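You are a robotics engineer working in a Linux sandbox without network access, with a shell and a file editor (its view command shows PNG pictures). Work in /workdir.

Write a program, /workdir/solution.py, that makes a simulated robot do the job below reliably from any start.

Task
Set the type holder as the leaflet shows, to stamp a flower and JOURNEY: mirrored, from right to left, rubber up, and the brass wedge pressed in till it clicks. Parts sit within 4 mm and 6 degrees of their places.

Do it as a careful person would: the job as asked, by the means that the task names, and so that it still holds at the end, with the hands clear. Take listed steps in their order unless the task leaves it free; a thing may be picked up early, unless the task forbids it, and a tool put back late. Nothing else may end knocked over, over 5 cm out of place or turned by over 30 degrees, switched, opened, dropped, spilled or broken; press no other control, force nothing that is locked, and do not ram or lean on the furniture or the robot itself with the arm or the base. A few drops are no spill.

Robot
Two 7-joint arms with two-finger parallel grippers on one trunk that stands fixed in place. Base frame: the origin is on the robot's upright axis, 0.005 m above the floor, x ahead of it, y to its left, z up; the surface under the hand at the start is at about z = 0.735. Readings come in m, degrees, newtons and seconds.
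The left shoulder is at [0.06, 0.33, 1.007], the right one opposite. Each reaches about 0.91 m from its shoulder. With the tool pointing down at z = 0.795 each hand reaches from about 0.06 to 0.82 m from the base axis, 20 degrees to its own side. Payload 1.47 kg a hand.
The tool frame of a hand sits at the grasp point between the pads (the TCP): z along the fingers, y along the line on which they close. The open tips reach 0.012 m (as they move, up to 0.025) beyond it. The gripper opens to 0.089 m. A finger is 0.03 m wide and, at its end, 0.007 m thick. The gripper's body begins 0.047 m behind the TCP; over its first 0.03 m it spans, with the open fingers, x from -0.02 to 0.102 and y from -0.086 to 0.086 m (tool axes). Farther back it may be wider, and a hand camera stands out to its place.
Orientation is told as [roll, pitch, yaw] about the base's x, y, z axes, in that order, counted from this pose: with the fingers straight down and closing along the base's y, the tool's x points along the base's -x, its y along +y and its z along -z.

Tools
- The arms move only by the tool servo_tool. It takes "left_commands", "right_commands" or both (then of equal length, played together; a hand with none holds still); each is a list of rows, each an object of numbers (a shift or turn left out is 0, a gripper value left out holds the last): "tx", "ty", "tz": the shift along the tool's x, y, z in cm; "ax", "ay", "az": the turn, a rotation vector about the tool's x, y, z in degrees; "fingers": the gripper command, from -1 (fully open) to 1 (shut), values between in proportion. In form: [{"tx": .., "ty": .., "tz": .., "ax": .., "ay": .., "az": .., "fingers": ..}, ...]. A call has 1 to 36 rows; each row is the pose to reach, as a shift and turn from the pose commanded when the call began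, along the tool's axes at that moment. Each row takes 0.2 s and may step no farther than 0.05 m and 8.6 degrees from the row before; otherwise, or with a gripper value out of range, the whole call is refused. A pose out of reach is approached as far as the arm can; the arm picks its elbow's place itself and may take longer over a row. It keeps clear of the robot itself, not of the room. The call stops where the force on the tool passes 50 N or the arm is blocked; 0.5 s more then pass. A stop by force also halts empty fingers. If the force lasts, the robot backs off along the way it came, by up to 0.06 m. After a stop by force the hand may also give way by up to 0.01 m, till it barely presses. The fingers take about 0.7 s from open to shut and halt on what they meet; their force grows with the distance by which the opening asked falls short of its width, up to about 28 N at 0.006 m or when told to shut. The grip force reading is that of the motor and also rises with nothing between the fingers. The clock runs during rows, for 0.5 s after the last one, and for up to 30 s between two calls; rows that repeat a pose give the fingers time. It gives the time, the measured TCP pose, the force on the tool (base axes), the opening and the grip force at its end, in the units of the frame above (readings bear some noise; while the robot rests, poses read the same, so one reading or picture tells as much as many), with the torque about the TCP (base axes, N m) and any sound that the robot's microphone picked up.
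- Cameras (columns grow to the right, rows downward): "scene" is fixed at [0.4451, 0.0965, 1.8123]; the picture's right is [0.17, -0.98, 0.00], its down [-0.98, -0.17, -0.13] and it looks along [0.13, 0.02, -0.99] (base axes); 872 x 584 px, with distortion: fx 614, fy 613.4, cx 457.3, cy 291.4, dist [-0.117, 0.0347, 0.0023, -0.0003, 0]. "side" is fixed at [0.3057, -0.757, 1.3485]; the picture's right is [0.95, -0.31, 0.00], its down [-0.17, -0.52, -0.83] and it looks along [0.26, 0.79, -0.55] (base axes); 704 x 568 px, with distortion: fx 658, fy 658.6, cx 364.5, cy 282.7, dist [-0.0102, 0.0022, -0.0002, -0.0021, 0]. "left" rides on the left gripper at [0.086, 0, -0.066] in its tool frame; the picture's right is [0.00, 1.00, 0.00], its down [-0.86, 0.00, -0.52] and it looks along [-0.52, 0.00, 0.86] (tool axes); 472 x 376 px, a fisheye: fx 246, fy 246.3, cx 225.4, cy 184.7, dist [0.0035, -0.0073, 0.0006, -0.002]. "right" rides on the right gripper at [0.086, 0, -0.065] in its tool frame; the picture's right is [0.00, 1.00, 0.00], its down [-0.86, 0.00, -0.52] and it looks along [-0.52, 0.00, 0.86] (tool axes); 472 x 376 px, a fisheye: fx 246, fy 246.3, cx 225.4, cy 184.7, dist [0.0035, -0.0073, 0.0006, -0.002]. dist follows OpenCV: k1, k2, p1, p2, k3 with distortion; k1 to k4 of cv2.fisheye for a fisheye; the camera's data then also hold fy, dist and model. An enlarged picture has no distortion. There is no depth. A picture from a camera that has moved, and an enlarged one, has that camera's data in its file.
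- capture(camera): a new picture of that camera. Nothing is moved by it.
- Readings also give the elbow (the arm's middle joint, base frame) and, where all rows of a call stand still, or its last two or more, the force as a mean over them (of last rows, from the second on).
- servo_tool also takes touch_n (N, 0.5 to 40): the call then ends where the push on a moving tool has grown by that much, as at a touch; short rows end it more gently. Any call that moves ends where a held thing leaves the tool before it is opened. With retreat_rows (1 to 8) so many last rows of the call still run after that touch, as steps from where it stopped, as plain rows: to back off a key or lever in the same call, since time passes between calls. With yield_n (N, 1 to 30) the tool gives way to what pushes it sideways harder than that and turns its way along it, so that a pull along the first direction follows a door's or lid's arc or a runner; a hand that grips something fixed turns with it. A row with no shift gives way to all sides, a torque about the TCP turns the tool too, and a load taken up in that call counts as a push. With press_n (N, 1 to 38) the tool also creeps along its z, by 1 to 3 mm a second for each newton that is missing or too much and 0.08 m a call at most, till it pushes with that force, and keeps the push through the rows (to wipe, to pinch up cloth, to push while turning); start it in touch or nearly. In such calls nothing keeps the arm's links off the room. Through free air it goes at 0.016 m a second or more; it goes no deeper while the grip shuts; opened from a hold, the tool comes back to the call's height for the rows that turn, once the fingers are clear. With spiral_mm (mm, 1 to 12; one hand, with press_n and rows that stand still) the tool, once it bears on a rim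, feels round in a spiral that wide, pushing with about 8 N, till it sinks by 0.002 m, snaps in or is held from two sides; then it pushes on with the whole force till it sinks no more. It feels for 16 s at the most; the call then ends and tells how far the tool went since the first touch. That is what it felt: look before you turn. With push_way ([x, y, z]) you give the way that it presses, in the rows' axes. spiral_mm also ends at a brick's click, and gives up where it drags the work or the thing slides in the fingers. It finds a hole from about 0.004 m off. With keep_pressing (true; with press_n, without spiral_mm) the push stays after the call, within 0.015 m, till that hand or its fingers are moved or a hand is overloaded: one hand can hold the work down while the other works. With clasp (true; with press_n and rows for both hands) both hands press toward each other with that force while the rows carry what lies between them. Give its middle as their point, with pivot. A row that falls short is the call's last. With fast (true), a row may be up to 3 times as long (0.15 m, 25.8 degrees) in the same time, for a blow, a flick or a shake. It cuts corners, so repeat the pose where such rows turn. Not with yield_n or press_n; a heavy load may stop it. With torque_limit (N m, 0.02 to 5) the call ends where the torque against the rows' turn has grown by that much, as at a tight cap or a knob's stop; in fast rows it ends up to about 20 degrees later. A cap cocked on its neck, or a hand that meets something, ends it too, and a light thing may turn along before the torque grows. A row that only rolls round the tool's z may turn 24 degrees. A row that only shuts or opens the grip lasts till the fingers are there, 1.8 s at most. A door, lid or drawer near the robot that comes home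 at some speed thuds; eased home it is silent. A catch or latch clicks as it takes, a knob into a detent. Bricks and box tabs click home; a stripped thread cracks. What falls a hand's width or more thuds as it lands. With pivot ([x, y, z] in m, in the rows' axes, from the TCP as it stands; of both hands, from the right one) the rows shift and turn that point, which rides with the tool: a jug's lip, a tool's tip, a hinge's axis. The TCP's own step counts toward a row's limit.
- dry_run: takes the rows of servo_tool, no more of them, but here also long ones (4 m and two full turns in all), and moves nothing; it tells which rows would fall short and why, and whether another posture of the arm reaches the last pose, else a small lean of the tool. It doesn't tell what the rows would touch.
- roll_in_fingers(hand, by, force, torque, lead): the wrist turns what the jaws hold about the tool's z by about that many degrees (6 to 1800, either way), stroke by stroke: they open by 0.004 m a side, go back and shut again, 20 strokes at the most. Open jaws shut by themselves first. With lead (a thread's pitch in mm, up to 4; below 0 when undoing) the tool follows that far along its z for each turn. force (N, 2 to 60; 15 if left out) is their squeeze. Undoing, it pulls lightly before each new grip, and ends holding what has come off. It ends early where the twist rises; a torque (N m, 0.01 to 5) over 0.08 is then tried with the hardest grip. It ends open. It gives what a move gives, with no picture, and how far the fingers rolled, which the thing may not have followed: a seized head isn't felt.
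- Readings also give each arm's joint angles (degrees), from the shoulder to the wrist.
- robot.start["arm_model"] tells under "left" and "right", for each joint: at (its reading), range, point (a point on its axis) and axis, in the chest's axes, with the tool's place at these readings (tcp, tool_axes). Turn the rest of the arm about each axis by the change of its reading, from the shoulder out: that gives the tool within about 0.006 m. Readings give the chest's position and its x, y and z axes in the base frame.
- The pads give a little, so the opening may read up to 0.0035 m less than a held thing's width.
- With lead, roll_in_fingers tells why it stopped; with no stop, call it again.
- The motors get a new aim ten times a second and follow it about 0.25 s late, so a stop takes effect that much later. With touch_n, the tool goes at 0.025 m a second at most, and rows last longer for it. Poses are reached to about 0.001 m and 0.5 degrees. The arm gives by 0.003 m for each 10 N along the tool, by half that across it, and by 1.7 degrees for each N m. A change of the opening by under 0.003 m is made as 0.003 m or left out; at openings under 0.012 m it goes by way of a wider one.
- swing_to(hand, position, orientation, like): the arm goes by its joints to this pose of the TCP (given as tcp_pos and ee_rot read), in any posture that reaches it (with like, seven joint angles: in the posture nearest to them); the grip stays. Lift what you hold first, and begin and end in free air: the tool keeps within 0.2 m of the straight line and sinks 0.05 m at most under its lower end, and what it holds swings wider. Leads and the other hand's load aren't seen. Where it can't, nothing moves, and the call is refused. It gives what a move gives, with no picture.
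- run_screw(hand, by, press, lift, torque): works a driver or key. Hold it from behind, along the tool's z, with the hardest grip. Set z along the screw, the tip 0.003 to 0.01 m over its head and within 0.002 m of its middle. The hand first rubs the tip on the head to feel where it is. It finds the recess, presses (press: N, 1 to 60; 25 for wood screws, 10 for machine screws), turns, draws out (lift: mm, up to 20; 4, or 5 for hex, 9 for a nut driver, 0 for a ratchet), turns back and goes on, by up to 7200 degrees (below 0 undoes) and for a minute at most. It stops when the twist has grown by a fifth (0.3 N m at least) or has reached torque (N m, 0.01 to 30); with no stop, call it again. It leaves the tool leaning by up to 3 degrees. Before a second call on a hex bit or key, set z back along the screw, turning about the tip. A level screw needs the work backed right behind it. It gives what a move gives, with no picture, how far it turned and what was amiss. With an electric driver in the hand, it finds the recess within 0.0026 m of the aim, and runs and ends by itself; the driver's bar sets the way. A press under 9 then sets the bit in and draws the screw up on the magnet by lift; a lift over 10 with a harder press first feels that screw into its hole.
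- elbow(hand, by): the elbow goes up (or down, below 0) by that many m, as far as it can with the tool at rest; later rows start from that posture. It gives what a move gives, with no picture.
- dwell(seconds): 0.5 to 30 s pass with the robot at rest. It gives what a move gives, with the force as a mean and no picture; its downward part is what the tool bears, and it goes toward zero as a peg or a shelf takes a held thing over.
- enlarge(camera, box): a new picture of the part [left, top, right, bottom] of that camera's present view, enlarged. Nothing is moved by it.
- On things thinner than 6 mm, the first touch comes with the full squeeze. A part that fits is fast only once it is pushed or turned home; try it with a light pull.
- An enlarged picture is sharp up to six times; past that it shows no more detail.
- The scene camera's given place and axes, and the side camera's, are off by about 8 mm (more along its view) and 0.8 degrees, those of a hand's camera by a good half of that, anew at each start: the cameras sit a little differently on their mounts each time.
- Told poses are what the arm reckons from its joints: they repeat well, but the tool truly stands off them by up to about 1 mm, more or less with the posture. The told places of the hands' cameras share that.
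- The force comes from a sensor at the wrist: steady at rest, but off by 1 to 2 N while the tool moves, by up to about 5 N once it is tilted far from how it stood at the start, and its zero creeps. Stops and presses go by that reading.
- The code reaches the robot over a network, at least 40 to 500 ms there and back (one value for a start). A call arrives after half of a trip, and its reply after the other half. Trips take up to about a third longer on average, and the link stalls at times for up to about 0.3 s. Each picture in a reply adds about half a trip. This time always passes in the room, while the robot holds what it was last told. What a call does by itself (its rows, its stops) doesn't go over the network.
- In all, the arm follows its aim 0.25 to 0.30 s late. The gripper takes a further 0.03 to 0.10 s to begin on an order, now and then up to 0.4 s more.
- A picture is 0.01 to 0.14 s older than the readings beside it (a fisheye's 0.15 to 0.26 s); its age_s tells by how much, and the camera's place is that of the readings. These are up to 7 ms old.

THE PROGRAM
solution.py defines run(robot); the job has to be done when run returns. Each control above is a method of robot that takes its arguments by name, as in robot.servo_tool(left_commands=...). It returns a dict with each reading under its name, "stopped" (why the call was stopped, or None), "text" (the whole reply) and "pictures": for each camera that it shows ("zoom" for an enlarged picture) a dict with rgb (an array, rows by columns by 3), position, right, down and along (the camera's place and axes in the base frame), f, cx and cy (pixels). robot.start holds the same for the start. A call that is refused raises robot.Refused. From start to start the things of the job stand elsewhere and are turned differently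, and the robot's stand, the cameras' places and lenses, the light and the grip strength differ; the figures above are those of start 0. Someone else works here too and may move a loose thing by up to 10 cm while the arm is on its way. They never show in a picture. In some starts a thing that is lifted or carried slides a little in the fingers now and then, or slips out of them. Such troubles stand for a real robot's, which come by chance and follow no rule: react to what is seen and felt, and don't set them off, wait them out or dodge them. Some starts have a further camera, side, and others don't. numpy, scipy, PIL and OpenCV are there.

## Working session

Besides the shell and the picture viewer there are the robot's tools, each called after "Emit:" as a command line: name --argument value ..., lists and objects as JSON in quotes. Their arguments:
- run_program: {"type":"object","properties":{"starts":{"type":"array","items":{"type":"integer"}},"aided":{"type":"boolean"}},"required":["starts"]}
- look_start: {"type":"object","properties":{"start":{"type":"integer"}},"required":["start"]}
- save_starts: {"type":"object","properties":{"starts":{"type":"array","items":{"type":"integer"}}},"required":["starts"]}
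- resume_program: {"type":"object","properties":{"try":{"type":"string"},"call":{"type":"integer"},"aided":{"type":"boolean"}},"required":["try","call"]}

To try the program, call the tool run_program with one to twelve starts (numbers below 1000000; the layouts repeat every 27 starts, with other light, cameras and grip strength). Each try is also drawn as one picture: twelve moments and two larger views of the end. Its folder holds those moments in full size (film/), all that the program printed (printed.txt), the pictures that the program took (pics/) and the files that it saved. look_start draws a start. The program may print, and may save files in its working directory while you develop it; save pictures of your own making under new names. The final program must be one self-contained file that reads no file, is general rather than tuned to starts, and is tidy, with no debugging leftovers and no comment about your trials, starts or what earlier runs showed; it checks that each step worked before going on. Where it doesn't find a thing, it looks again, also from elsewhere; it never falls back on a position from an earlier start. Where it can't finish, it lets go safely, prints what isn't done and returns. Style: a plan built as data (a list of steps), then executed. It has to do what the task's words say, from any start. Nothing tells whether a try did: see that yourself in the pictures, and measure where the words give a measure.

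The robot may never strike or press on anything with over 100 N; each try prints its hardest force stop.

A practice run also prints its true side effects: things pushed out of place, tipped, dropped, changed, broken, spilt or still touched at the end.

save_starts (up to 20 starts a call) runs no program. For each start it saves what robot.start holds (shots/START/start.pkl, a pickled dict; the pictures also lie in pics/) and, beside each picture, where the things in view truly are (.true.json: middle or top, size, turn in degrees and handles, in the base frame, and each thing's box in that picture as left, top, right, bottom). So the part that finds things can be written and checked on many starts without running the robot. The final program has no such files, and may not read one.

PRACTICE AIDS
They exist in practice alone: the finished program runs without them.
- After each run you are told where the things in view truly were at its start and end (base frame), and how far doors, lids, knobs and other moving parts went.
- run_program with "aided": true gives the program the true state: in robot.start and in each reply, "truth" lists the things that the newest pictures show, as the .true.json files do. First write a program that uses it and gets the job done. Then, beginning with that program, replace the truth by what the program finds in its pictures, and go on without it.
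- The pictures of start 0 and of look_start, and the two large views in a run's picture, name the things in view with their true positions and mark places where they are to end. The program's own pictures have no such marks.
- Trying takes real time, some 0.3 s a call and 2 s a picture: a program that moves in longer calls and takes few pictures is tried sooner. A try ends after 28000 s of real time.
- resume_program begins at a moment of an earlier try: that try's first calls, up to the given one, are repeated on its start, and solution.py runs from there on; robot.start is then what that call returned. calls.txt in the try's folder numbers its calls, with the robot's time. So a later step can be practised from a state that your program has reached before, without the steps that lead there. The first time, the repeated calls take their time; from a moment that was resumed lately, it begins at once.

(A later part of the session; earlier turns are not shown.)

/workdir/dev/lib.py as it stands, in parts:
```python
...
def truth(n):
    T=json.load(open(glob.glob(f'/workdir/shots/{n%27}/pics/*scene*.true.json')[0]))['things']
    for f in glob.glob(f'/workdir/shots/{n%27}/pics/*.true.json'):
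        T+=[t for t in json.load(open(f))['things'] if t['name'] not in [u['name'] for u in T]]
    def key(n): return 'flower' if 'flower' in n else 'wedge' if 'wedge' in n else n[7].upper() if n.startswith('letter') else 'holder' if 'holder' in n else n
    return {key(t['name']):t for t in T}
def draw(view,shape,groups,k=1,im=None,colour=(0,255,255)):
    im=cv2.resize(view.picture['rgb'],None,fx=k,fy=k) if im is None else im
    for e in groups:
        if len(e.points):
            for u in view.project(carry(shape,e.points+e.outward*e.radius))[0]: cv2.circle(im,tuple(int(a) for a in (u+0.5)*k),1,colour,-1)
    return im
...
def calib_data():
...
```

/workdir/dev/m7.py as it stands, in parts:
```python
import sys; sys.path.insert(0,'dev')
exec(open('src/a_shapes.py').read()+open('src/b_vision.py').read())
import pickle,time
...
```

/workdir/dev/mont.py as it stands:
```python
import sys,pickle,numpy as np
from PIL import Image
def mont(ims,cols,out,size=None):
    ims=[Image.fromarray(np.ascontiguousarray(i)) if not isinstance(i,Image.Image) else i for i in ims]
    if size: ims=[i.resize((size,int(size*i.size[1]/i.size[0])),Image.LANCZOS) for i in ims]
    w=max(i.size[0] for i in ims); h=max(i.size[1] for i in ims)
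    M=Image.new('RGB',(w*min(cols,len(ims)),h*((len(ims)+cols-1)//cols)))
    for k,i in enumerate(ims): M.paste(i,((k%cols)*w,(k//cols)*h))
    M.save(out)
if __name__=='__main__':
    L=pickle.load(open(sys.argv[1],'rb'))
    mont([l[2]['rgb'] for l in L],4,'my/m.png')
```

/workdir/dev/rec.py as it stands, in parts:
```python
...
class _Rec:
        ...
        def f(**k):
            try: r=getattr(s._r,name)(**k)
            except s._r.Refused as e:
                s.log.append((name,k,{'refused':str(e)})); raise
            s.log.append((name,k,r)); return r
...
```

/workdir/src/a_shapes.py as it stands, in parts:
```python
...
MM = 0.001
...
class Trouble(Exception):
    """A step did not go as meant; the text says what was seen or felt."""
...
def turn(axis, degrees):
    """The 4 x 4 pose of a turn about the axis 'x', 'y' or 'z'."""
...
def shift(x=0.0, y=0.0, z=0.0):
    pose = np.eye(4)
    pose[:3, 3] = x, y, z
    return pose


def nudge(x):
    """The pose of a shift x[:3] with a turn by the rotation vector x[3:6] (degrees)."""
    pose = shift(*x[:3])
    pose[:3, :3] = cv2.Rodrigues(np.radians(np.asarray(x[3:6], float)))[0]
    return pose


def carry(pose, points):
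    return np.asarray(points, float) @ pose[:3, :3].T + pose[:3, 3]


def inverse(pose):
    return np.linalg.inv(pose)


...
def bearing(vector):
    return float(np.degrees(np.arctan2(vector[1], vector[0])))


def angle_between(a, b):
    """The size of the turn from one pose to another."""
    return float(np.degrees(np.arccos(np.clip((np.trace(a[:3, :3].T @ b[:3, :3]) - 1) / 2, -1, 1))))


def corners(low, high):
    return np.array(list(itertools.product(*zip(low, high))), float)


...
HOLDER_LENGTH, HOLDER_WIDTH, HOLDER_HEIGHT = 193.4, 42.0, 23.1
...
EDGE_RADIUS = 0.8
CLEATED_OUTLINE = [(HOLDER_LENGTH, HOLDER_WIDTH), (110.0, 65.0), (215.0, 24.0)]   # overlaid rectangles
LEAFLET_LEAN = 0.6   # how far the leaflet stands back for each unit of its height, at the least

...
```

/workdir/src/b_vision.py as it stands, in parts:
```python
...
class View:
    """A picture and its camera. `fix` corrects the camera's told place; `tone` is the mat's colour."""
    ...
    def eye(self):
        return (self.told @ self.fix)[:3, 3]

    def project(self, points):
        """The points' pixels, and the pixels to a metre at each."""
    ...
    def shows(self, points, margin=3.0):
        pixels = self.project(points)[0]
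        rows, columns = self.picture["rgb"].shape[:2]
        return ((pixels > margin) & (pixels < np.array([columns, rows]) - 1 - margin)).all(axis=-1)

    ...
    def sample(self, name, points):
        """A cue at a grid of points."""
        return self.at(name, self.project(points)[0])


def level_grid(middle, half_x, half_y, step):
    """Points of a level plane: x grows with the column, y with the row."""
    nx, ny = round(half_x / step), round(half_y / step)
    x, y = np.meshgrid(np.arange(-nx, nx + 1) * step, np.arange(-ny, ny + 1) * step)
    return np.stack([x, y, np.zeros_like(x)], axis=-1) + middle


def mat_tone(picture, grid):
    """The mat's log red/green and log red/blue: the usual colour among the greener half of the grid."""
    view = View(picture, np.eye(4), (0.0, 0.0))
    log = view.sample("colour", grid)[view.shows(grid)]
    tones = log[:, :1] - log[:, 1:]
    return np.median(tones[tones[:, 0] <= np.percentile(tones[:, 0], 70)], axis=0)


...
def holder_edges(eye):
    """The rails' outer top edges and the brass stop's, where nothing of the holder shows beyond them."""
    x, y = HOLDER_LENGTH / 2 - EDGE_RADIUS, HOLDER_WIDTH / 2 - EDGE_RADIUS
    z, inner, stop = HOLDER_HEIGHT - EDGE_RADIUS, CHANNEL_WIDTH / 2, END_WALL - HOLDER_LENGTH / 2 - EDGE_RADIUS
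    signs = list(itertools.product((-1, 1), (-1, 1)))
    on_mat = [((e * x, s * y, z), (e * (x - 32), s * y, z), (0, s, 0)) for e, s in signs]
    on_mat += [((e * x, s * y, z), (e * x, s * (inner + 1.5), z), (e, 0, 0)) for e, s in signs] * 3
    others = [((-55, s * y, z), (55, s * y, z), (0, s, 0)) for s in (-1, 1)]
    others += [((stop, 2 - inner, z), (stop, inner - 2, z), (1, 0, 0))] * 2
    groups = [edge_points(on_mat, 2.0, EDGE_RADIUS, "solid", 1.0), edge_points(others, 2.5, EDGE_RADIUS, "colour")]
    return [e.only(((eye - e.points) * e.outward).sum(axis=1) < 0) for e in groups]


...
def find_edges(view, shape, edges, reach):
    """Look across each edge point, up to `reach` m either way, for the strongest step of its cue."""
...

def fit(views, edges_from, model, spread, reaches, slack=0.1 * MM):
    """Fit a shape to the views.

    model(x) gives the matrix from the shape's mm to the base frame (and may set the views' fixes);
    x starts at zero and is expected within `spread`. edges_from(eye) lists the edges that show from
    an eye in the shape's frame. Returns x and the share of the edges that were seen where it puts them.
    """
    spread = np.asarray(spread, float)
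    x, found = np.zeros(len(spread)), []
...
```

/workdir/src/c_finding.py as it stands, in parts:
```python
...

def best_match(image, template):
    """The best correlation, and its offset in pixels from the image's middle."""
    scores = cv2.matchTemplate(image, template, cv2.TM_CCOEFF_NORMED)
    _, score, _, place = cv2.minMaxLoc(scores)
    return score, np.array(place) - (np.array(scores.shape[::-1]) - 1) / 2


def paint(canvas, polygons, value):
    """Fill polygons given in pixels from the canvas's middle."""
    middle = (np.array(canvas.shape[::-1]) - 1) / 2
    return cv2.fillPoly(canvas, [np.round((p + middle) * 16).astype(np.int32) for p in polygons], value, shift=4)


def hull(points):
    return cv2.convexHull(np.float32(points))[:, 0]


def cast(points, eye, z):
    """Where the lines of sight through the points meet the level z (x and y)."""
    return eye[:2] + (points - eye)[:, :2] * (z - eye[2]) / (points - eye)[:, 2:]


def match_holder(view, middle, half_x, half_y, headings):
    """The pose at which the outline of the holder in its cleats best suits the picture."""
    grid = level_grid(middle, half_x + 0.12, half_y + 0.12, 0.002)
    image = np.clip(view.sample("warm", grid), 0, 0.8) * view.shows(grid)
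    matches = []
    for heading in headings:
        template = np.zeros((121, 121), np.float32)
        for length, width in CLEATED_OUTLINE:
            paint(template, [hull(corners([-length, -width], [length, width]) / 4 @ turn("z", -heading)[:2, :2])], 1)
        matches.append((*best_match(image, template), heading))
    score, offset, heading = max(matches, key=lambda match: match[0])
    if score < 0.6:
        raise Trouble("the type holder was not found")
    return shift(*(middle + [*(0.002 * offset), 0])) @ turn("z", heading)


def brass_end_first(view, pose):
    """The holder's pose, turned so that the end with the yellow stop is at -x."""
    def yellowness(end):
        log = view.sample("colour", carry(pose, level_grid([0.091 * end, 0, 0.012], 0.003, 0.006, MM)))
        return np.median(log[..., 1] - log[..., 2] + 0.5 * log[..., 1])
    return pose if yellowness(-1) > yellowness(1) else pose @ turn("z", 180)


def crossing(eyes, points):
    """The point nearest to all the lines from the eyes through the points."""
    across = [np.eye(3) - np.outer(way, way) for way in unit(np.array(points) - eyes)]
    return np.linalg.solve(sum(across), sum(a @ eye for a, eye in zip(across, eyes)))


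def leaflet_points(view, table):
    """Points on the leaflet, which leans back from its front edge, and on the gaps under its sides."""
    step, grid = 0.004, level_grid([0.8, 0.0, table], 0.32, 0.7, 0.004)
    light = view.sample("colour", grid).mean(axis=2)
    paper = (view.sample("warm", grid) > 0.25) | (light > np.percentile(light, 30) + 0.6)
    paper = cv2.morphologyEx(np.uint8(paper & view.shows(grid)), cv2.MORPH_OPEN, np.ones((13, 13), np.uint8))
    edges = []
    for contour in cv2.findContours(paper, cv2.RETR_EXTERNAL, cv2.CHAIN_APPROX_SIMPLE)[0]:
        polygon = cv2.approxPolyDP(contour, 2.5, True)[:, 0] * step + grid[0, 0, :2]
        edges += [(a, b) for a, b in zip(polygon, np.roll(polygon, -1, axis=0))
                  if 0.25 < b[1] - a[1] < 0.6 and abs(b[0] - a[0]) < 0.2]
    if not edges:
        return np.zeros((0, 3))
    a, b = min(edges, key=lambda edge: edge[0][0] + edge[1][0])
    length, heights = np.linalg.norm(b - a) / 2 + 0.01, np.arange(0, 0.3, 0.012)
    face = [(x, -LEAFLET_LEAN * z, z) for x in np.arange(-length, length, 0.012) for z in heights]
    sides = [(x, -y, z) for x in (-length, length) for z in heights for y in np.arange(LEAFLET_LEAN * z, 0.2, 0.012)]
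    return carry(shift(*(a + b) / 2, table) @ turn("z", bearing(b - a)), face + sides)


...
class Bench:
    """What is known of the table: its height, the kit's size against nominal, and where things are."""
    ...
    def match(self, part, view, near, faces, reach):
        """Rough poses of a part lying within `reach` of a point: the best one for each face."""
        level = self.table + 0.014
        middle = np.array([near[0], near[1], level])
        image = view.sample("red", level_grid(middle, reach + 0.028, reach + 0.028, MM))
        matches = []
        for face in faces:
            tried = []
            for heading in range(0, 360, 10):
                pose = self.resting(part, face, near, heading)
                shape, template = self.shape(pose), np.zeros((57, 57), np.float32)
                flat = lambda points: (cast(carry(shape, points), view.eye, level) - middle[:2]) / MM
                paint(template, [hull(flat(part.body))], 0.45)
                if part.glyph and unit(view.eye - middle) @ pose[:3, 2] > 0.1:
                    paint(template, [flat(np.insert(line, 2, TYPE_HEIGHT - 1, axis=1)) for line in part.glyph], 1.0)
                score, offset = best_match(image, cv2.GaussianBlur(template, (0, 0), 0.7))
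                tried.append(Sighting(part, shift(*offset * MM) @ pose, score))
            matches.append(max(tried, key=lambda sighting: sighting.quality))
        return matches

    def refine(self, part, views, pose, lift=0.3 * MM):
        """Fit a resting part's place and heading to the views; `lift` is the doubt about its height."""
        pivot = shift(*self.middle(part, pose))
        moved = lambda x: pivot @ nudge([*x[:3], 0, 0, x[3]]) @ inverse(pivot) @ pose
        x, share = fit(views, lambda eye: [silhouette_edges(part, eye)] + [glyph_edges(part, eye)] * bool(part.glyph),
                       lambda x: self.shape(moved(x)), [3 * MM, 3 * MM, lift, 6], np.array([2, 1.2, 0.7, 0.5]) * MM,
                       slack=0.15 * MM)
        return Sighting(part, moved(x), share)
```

View /workdir/my/m.png

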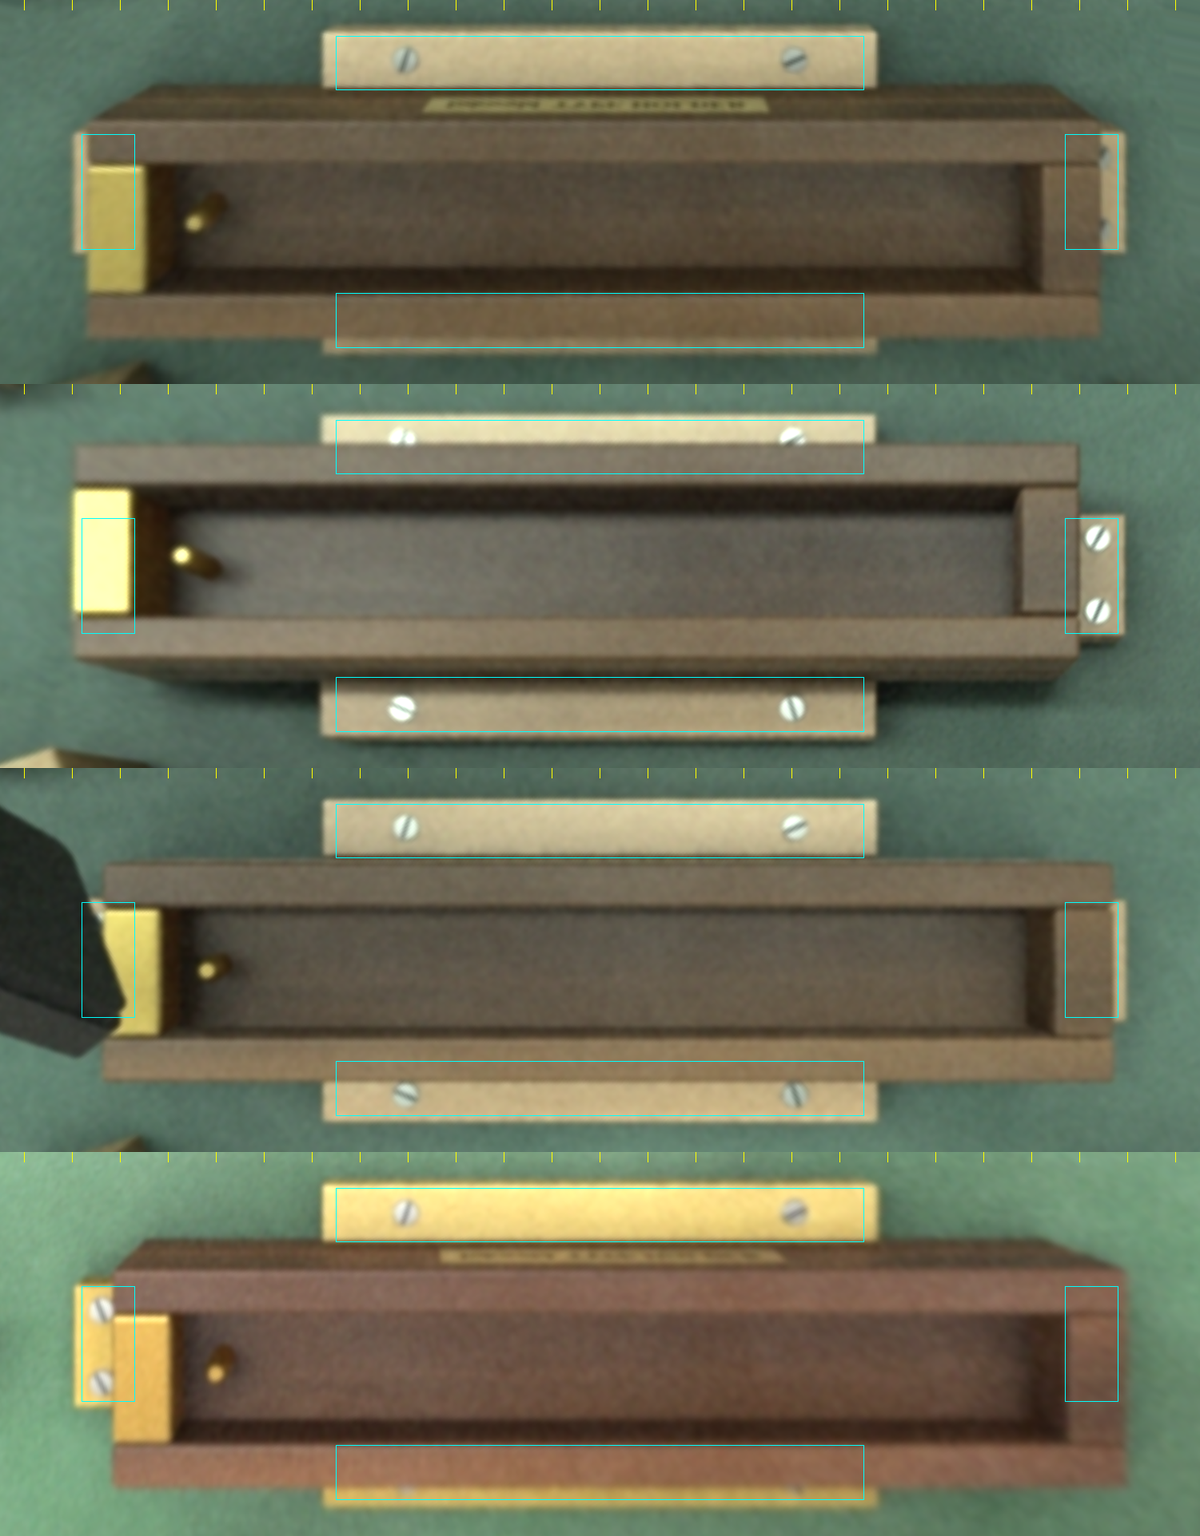

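```bash
cd /workdir && python3 - <<'E'
s=open('src/a_shapes.py').read()
s=s.replace("CLEATED_OUTLINE = [(HOLDER_LENGTH, HOLDER_WIDTH), (110.0, 65.0), (215.0, 24.0)]   # overlaid rectangles\n",
"HOLDER_IN_CLEATS = [corners([-x, -y, 0], [x, y, z]) for x, y, z in\n                    [(HOLDER_LENGTH / 2, HOLDER_WIDTH / 2, HOLDER_HEIGHT), (57.7, 33.5, 6), (109.5, 12.5, 6)]]\n")
open('src/a_shapes.py','w').write(s)

s=open('src/b_vision.py').read()
a=s.index("def fit(")
s=s[:a]+'''def adjust(misses, x, spread, noise, trust=1.0):
    """Robust least squares: the x, expected within `spread` of zero, that brings misses(x) within `noise`."""
    for _ in range(4):
        miss = misses(x)
        slopes = np.column_stack([(misses(x + 1e-3 * step) - miss) / 1e-3 for step in np.diag(spread)])
        weight = trust / (noise ** 2 + miss ** 2)
        x = x - spread * np.linalg.solve(slopes.T @ (weight[:, None] * slopes) + np.eye(len(x)),
                                         slopes.T @ (weight * miss) + x / spread)
    return x


def fit(views, edges_from, model, spread, reaches, slack, start=None):
    """Fit a shape to the views, looking less far for its edges in each round.

    model(x) gives the matrix from the shape's mm to the base frame, and may set the views' fixes.
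    edges_from(eye) lists the edges that show from an eye in the shape's frame.
    Returns x and the share of the edges that were seen where it puts them.
    """
    spread = np.asarray(spread, float)
    x, found = np.zeros(len(spread)) if start is None else start, []

    def misses(at):
        shape = model(at)
        return np.concatenate([f.misses(shape) for f in found])

    for reach in reaches:
        shape = model(x)
        found = [find_edges(view, shape, edges, reach * MM) for view in views
                 for edges in edges_from(carry(inverse(shape), view.eye))]
        found = [f for f in found if f is not None]
        if not found:
            return x, 0.0
        clear = np.concatenate([f.clear for f in found])
        x = adjust(misses, x, spread, max(slack, reach / 5) * MM, 0.25 * clear)
    allowed = np.maximum(2.5 * slack * MM, 1.0 / np.concatenate([f.density for f in found]))
    return x, float(np.mean(clear & (np.abs(misses(x)) < allowed))) if len(clear) >= 20 else 0.0


'''
s=s.replace("(e * (x - 32), s * y, z)","(e * 63, s * y, z)").replace("((-55, s * y, z), (55, s * y, z)","((-50, s * y, z), (50, s * y, z)")
open('src/b_vision.py','w').write(s)

s=open('src/c_finding.py').read()
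a=s.index("def match_holder("); b=s.index("def brass_end_first")
s=s[:a]+'''def match_holder(view, near, reach, headings, step):
    """The pose, within `reach` of a point of the table, at which the holder best suits the picture."""
    grid = level_grid(near, reach + 0.15, reach + 0.15, step)
    image = np.clip(view.sample("warm", grid), 0, 0.6) * view.shows(grid)
    matches = []
    for heading in headings:
        pose, template = shift(*near) @ turn("z", heading), np.zeros([2 * round(0.15 / step) + 1] * 2, np.float32)
        for box in HOLDER_IN_CLEATS:
            paint(template, [hull((cast(carry(pose, box * MM), view.eye, near[2]) - near[:2]) / step)], 1)
        score, offset = best_match(image, template, margin=round(0.015 / step))
        matches.append((score, shift(*step * offset) @ pose))
    score, pose = max(matches, key=lambda match: match[0])
    if score < 0.55:
        raise Trouble("the type holder was not found")
    return pose


'''+s[b:]
a=s.index("def best_match("); b=s.index("def paint")
s=s[:a]+'''def best_match(image, template, margin):
    """The best correlation with the template's figure and a margin round it, and how far off-centre it is."""
    x, y, width, height = cv2.boundingRect(np.uint8(template > 0.05))
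    low = np.maximum([x - margin, y - margin], 0)
    figure = template[low[1]:y + height + margin, low[0]:x + width + margin]
    _, score, _, place = cv2.minMaxLoc(cv2.matchTemplate(image, figure, cv2.TM_CCOEFF_NORMED))
    return score, place - low - np.subtract(image.shape[::-1], template.shape[::-1]) / 2


'''+s[b:]
s=s.replace("best_match(image, cv2.GaussianBlur(template, (0, 0), 0.7))","best_match(image, cv2.GaussianBlur(template, (0, 0), 0.7), margin=3)")
s=s.replace("""np.array([2, 1.2, 0.7, 0.5]) * MM,
                       slack=0.15 * MM)""","""(2, 1.2, 0.7, 0.5), 0.15)""")
a=s.index("def crossing("); b=s.index("def leaflet_points")
s=s[:a]+s[b:]
s=s.replace("level_grid([0.091 * end, 0, 0.012], 0.003, 0.006, MM)","level_grid([0.091 * end, 0, HOLDER_HEIGHT * MM], 0.003, 0.006, MM)")
s=s.rstrip('\n')+'''

    def calibrate(self, views, doubt, scale_doubt):
        """Fit the holder's pose and size, and the fix that the views share, to pictures from all round."""
        heading, start, scale = bearing(self.holder[:3, 0]), self.holder, self.scale
        marks = np.array([[-60.0, 0, 0], [60.0, 0, 0]])
        matched = [match_holder(view, start[:3, 3], 0.04, heading + np.arange(-4, 5), 1.5 * MM) for view in views]
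        pixels = [view.project(carry(pose, marks * MM))[0] for view, pose in zip(views, matched)]

        def model(x):
            views[0].fix[:] = nudge(x[5:])
            self.holder, self.scale = start @ nudge([*x[:3], 0, 0, x[3]]), scale * (1 + x[4])
            return self.shape(self.holder)

        def misses(x):
            model(x)
            seen = [view.project(carry(self.holder, marks * MM)) for view in views]
            return np.concatenate([((at - mark) / density[:, None]).ravel() for (at, density), mark in zip(seen, pixels)])

        spread = np.array([doubt] * 3 + [100 * doubt, scale_doubt] + [4 * MM] * 3 + [0.5] * 3)
        x = adjust(misses, adjust(misses, np.zeros(11), spread, 8 * MM, 30.0), spread, 1.5 * MM)
        x, share = fit(views, holder_edges, model, spread, (3, 3, 2, 1.5, 1, 1), 0.25, start=x)
        model(x)
        self.table = self.holder[2, 3]
        return share


'''
open('src/c_finding.py','w').write(s)
E
cat > dev/t1.py <<'E'
exec(open('/workdir/dev/lib.py').read())
D=calib_data(); out={}; ims=[]
for n,d in D.items():
    t=time.time(); T=truth(n)
    tone=mat_tone(d['scene'],level_grid([0.55,-0.05,0.745],0.2,0.35,0.004))
    sv=View(d['scene'],np.eye(4),tone)
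    H=match_holder(sv,np.array([0.58,-0.05,0.735]),0.3,range(-180,0,3),0.003)
    H=brass_end_first(sv,H); t1=time.time()-t
    print(f"{n} {H[:3,3]} {bearing(H[:3,0]):.0f} {T.get('holder',{}).get('centre')} {T.get('holder',{}).get('yaw')} {T['O']['foot_top_z']} {t1:.1f}s")
    res={}
    for hand in ('right','left'):
        pics=d[hand]; fix=np.eye(4); t=time.time()
        tones=[mat_tone(p,level_grid(H[:3,3],0.12,0.15,0.004)) for p in pics]
        views=[View(p,fix,t) for p,t in zip(pics,tones)]
        B=Bench(0.735,holder=H); share=B.calibrate(views,0.02,0.03); sh=B.shape(B.holder)
        print('   ',hand,np.round(sh[:3,3],4),round(bearing(sh[:3,0]),2),'s',round(B.scale,4),np.round(fix[:3,3]*1e3,1),round(angle_between(fix,np.eye(4)),2),round(share,2),round(time.time()-t,1))
        res[hand]=(sh.copy(),fix.copy(),tones)
    out[n]=res
pickle.dump(out,open('my/calib.pkl','wb'))
E
python3 dev/t1.py
```

```text
0 [0.598 0.037 0.735] -90 [0.595, 0.024, 0.746] -89.0 [0.735, 0.762] 0.1s
    right [0.5947 0.0242 0.7358] -89.46 s 0.951 [-2.1 -2.9 -8.5] 0.54 0.88 0.3
    left [0.5944 0.0243 0.7353] -89.47 s 0.9699 [ 0.  -4.5  5. ] 0.47 0.93 0.3
1 [ 0.547 -0.14   0.735] -90 [0.537, -0.132, 0.753] -91.0 [0.742, 0.769] 0.1s
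    right [ 0.537  -0.1338  0.7397] -90.35 s 1.0238 [4.1 3.1 9. ] 1.33 0.73 0.2
    left [ 0.5369 -0.1318  0.7427] -90.4 s 0.9814 [2.5 2.3 1.1] 0.69 0.92 0.3
2 [ 0.646 -0.008  0.735] -87 [0.623, -0.018, 0.756] -87.0 [0.745, 0.773] 0.1s
    right [ 0.6236 -0.0187  0.7448] -86.28 s 0.9786 [-0.3 -6.5  4.7] 0.49 0.94 0.3
    left [ 0.6229 -0.0174  0.7448] -87.85 s 0.9941 [1.  0.4 6.3] 0.92 0.9 0.3
3 [ 0.565 -0.098  0.735] -93 [0.571, -0.11, 0.76] -92.0 [0.748, 0.777] 0.1s
    right [ 0.5706 -0.1109  0.7482] -92.34 s 1.0081 [-3.6  0.3 -4.8] 0.46 0.8 0.3
    left [ 0.5704 -0.1102  0.7475] -92.75 s 1.0381 [ 3.4 -0.5  2.7] 0.63 0.83 0.3
4 [ 0.598 -0.14   0.735] -87 [0.58, -0.145, 0.754] -86.0 [0.743, 0.77] 0.1s
    right [ 0.5805 -0.1458  0.7436] -86.39 s 0.9668 [-6.4 -3.5 -0.9] 0.19 0.96 0.3
    left [ 0.5804 -0.1457  0.7441] -86.54 s 0.9721 [-1.6 -0.8  4.7] 0.25 0.89 0.3
5 [ 0.634 -0.092  0.735] -93 None None [0.733, 0.762] 0.1s
    right [ 0.6264 -0.1057  0.7321] -93.83 s 1.0562 [-1.8  1.8  5.6] 0.49 0.68 0.3
    left [ 0.6231 -0.1117  0.7356] -94.11 s 1.0091 [ 2.1  3.1 -3.2] 0.63 0.78 0.3
6 [ 0.607 -0.119  0.735] -93 [0.602, -0.111, 0.746] -95.0 [0.735, 0.762] 0.1s
    right [ 0.6023 -0.111   0.7345] -94.79 s 0.9919 [ 0.3 -2.5 -5. ] 0.75 0.9 0.3
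    left [ 0.6023 -0.1113  0.7352] -94.41 s 0.9772 [ 2.3 -1.1  6. ] 0.4 0.83 0.3
7 [ 0.571 -0.134  0.735] -93 [0.578, -0.132, 0.744] -93.0 [0.733, 0.761] 0.1s
    right [ 0.5782 -0.1333  0.7323] -93.18 s 1.0329 [ 1.7 -2.  -7. ] 0.43 0.83 0.3
    left [ 0.5772 -0.1315  0.7329] -93.12 s 0.9866 [-1.1 -0.6  3.5] 0.57 0.82 0.3
8 [ 0.595 -0.098  0.735] -96 [0.593, -0.115, 0.76] -96.0 [0.748, 0.776] 0.1s
    right [ 0.5923 -0.1151  0.7482] -96.26 s 1.0164 [ 2.4 -1.5 -6. ] 0.59 0.85 0.3
    left [ 0.5924 -0.115   0.7491] -96.08 s 1.0037 [ 0.3  3.  -6.2] 0.83 0.86 0.3
9 [ 0.568 -0.098  0.735] -90 [0.579, -0.103, 0.758] -90.0 [0.746, 0.775] 0.1s
    right [ 0.5849 -0.1278  0.7506] -89.98 s 0.8995 [-2.3  5.4 -6.5] 0.23 0.57 0.2
    left [ 0.5794 -0.1022  0.7467] -89.92 s 1.0063 [-0.5  1.6 -8. ] 0.69 0.9 0.2
10 [ 0.562 -0.101  0.735] -90 [0.574, -0.097, 0.754] -91.0 [0.742, 0.77] 0.1s
    right [ 0.574  -0.0965  0.7411] -90.97 s 1.0311 [-0.2 -4.4 -2.2] 0.66 0.91 0.3
    left [ 0.5746 -0.0961  0.7421] -91.01 s 1.0053 [ 2.6  4.6 -0.2] 0.15 0.94 0.3
11 [0.553 0.001 0.735] -87 [0.558, -0.02, 0.743] -85.0 [0.731, 0.76] 0.1s
    right [ 0.5583 -0.0201  0.7321] -85.42 s 1.015 [-0.4 -0.9 -2.4] 0.35 0.89 0.3
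    left [ 0.5587 -0.0189  0.7308] -85.08 s 1.0098 [-2.  -3.1  4.3] 0.44 0.87 0.3
12 [ 0.565 -0.002  0.735] -90 [0.57, 0.002, 0.743] -90.0 [0.731, 0.76] 0.1s
    right [0.57   0.0018 0.7318] -90.59 s 1.0375 [3.2 1.8 2.1] 0.23 0.9 0.3
    left [0.5696 0.0023 0.7314] -89.98 s 1.0566 [-1.3  2.1  1.8] 0.71 0.86 0.3
13 [ 0.58  -0.095  0.735] -84 [0.596, -0.086, 0.747] -84.0 [0.735, 0.764] 0.1s
    right [ 0.5961 -0.0866  0.7356] -84.65 s 1.0059 [-1.3 -0.5 -2. ] 0.35 0.93 0.3
    left [ 0.5968 -0.087   0.7355] -84.31 s 1.0056 [-2.1 -0.7 -7.4] 0.25 0.86 0.3
```

```bash
cd /workdir && cat > dev/t2.py <<'E'
exec(open('/workdir/dev/lib.py').read())
D=calib_data(); C=pickle.load(open('my/calib.pkl','rb')); ims=[]
for n,hand in ((9,'right'),(1,'right')):
    sh,fix,tones=C[n][hand]; T=truth(n)['holder']
    for p,t in zip(D[n][hand],tones):
        v=View(p,np.eye(4),t); near=np.array([*T['centre'][:2],0.735])+[0.01,0.005,0]
        m=match_holder(v,near,0.04,T['yaw']+np.arange(-4,5),1.5*MM); print(m[:3,3],bearing(m[:3,0]))
        im=p['rgb'].copy()
        for box in HOLDER_IN_CLEATS: cv2.polylines(im,[np.int32(hull(v.project(carry(m,box*MM))[0]))],True,(255,255,0))
        v.fix=fix
        ims.append(draw(v,sh,holder_edges(carry(inverse(sh),v.eye)),im=im))
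mont(ims,4,'my/m.png',400)
E
python3 dev/t2.py
```

```text
[ 0.5755 -0.1205  0.735 ] -88.0
[ 0.5815 -0.1295  0.735 ] -93.0
[ 0.5845 -0.1235  0.735 ] -94.0
[ 0.5875 -0.125   0.735 ] -93.0
[ 0.5815 -0.1175  0.735 ] -93.0
[ 0.5785 -0.0785  0.735 ] -93.0
[ 0.5395 -0.1285  0.735 ] -92.0
[ 0.538  -0.1255  0.735 ] -92.0
[ 0.535 -0.136  0.735] -91.0
[ 0.538 -0.124  0.735] -91.0
[ 0.532 -0.133  0.735] -92.0
[ 0.5365 -0.1285  0.735 ] -92.0
```

View /workdir/my/m.png

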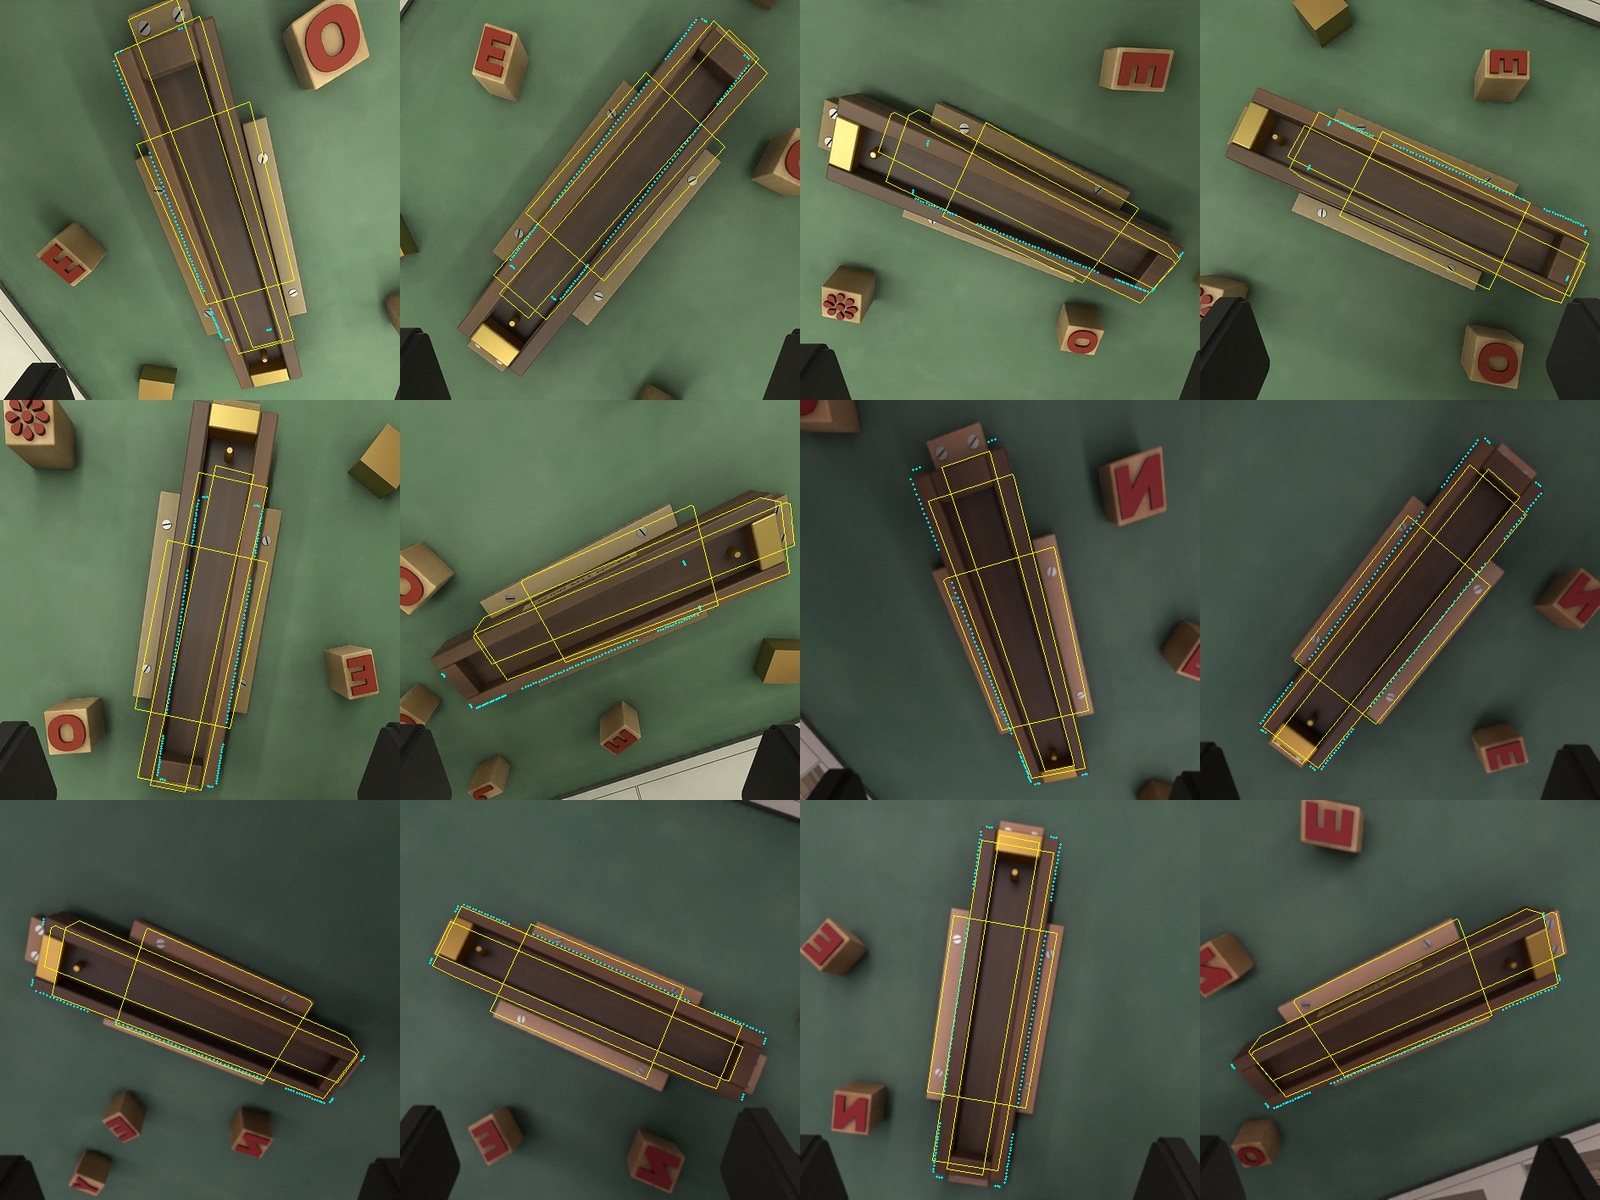

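```bash
cd /workdir && python3 - <<'E'
s=open('src/c_finding.py').read()
a=s.index("def match_holder("); b=s.index("def brass_end_first")
s=s[:a]+'''def match_holder(view, near, reach, headings, sizes, step):
    """The pose (within `reach` of a point of the table) and size at which the holder best suits the picture."""
    grid = level_grid(near, reach + 0.18, reach + 0.18, step)
    image = np.clip(view.sample("warm", grid), 0, 0.6) * view.shows(grid)
    matches = []
    for heading, size in itertools.product(headings, sizes):
        pose, template = shift(*near) @ turn("z", heading), np.zeros([2 * round(0.18 / step) + 1] * 2, np.float32)
        for box in HOLDER_IN_CLEATS:
            paint(template, [hull((cast(carry(pose, box * size * MM), view.eye, near[2]) - near[:2]) / step)], 1)
        score, offset = best_match(image, template, margin=round(0.015 / step))
        matches.append((score, shift(*step * offset) @ pose, size))
    score, pose, size = max(matches, key=lambda match: match[0])
    if score < 0.55:
        raise Trouble("the type holder was not found")
    return pose, size


'''+s[b:]
a=s.index("    def calibrate(")
s=s[:a]+'''    def calibrate(self, views, doubt, scale_doubt):
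        """Fit the holder's pose and size, and the fix that the views share, to pictures from all round."""
        start, scale, marks = self.holder, self.scale, np.array([[-90.0, 0, 0], [90.0, 0, 0]])
        headings, sizes = bearing(start[:3, 0]) + np.arange(-4, 5, 2), np.arange(0.85, 1.2, 0.03)
        matches = [match_holder(view, start[:3, 3], 0.03, headings, sizes, 2 * MM) for view in views]
        pixels = [view.project(carry(pose, marks * size * MM))[0] for view, (pose, size) in zip(views, matches)]

        def model(x):
            views[0].fix[:] = nudge(x[5:])
            self.holder, self.scale = start @ nudge([*x[:3], 0, 0, x[3]]), scale * (1 + x[4])
            return self.shape(self.holder)

        def misses(x):
            points = carry(model(x), marks)
            seen = [view.project(points) for view in views]
            return np.ravel([(at - mark) / density[:, None] for (at, density), mark in zip(seen, pixels)])

        spread = np.array([doubt] * 3 + [100 * doubt, scale_doubt] + [4 * MM] * 3 + [0.5] * 3)
        x = adjust(misses, adjust(misses, np.zeros(11), spread, 8 * MM, 30.0), spread, 1.5 * MM)
        x, share = fit(views, holder_edges, model, spread, (3, 3, 2, 1.5, 1, 1), 0.25, start=x)
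        model(x)
        self.table = self.holder[2, 3]
        return share


'''
open('src/c_finding.py','w').write(s)
s=open('dev/t1.py').read()
s=s.replace("H=match_holder(sv,np.array([0.58,-0.05,0.735]),0.3,range(-180,0,3),0.003)","H=match_holder(sv,np.array([0.58,-0.05,0.735]),0.3,range(-180,0,3),(0.97,1.04),0.003)[0]")
open('dev/t1.py','w').write(s)
E
python3 dev/t1.py
```

```text
0 [0.598 0.037 0.735] -90 [0.595, 0.024, 0.746] -89.0 [0.735, 0.762] 0.2s
    right [0.5947 0.0242 0.7358] -89.47 s 0.9517 [-2.1 -2.9 -8.6] 0.53 0.88 0.4
    left [0.5944 0.0243 0.7353] -89.46 s 0.9699 [ 0.  -4.5  5. ] 0.47 0.93 0.4
1 [ 0.547 -0.14   0.735] -90 [0.537, -0.132, 0.753] -91.0 [0.742, 0.769] 0.2s
    right [ 0.5369 -0.1328  0.7413] -90.44 s 1.0079 [4.  1.2 9.8] 0.95 0.73 0.4
    left [ 0.5369 -0.1318  0.7427] -90.4 s 0.9814 [2.5 2.3 1.1] 0.69 0.92 0.4
2 [ 0.646 -0.005  0.735] -87 [0.623, -0.018, 0.756] -87.0 [0.745, 0.773] 0.2s
    right [ 0.6236 -0.0187  0.7448] -86.28 s 0.9786 [-0.3 -6.5  4.7] 0.48 0.94 0.4
    left [ 0.6229 -0.0174  0.7448] -87.85 s 0.994 [1.  0.4 6.3] 0.92 0.9 0.4
3 [ 0.565 -0.098  0.735] -93 [0.571, -0.11, 0.76] -92.0 [0.748, 0.777] 0.2s
    right [ 0.5706 -0.1109  0.7482] -92.34 s 1.008 [-3.6  0.3 -4.8] 0.46 0.8 0.4
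    left [ 0.5704 -0.1102  0.7475] -92.75 s 1.038 [ 3.4 -0.5  2.7] 0.63 0.83 0.4
4 [ 0.598 -0.14   0.735] -87 [0.58, -0.145, 0.754] -86.0 [0.743, 0.77] 0.2s
    right [ 0.5805 -0.1458  0.7436] -86.39 s 0.9668 [-6.4 -3.5 -0.9] 0.19 0.96 0.4
    left [ 0.5804 -0.1457  0.7441] -86.54 s 0.9721 [-1.6 -0.8  4.7] 0.25 0.89 0.4
5 [ 0.634 -0.092  0.735] -93 None None [0.733, 0.762] 0.2s
    right [ 0.626  -0.1004  0.7349] -94.09 s 0.8955 [-3.7  2.8 -5.5] 0.83 0.6 0.4
    left [ 0.6194 -0.1026  0.7346] -99.01 s 0.9482 [ 1.8  2.  -3. ] 0.58 0.29 0.4
6 [ 0.607 -0.119  0.735] -93 [0.602, -0.111, 0.746] -95.0 [0.735, 0.762] 0.2s
    right [ 0.6023 -0.111   0.7345] -94.78 s 0.9919 [ 0.3 -2.5 -5. ] 0.75 0.9 0.4
    left [ 0.6023 -0.1113  0.7352] -94.41 s 0.9772 [ 2.3 -1.1  6. ] 0.4 0.83 0.4
7 [ 0.571 -0.134  0.735] -93 [0.578, -0.132, 0.744] -93.0 [0.733, 0.761] 0.2s
    right [ 0.5782 -0.1333  0.7323] -93.17 s 1.0328 [ 1.7 -2.  -7. ] 0.43 0.83 0.4
    left [ 0.5772 -0.1315  0.7329] -93.12 s 0.9866 [-1.1 -0.6  3.5] 0.57 0.82 0.4
8 [ 0.598 -0.098  0.735] -96 [0.593, -0.115, 0.76] -96.0 [0.748, 0.776] 0.2s
    right [ 0.5923 -0.1151  0.7482] -96.25 s 1.0167 [ 2.4 -1.5 -6. ] 0.59 0.85 0.4
    left [ 0.5924 -0.115   0.7491] -96.09 s 1.0037 [ 0.3  3.  -6.2] 0.82 0.86 0.4
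9 [ 0.568 -0.095  0.735] -90 [0.579, -0.103, 0.758] -90.0 [0.746, 0.775] 0.2s
    right [ 0.5795 -0.1022  0.7459] -89.97 s 1.0389 [-0.8  3.7 16.9] 0.59 0.96 0.4
    left [ 0.5794 -0.1022  0.7467] -89.92 s 1.0062 [-0.5  1.6 -8. ] 0.68 0.9 0.4
10 [ 0.562 -0.101  0.735] -90 [0.574, -0.097, 0.754] -91.0 [0.742, 0.77] 0.2s
    right [ 0.574  -0.0965  0.7411] -90.96 s 1.0307 [-0.2 -4.4 -2.1] 0.66 0.91 0.4
    left [ 0.5746 -0.0961  0.7421] -91.01 s 1.0053 [ 2.6  4.6 -0.2] 0.15 0.94 0.4
11 [0.553 0.001 0.735] -87 [0.558, -0.02, 0.743] -85.0 [0.731, 0.76] 0.2s
    right [ 0.5583 -0.0201  0.7321] -85.42 s 1.0149 [-0.4 -0.9 -2.4] 0.35 0.89 0.4
    left [ 0.5587 -0.0189  0.7308] -85.08 s 1.0098 [-2.  -3.1  4.3] 0.44 0.87 0.4
12 [ 0.565 -0.002  0.735] -90 [0.57, 0.002, 0.743] -90.0 [0.731, 0.76] 0.2s
    right [0.57   0.0018 0.7318] -90.59 s 1.0375 [3.2 1.7 2.1] 0.23 0.9 0.4
    left [0.5696 0.0023 0.7314] -89.98 s 1.0566 [-1.3  2.1  1.8] 0.71 0.86 0.4
13 [ 0.58  -0.098  0.735] -84 [0.596, -0.086, 0.747] -84.0 [0.735, 0.764] 0.2s
    right [ 0.5961 -0.0866  0.7356] -84.65 s 1.0058 [-1.3 -0.5 -2. ] 0.35 0.93 0.4
    left [ 0.5969 -0.087   0.7357] -84.25 s 1.0084 [-2.1 -0.2 -8.1] 0.25 0.88 0.4
```

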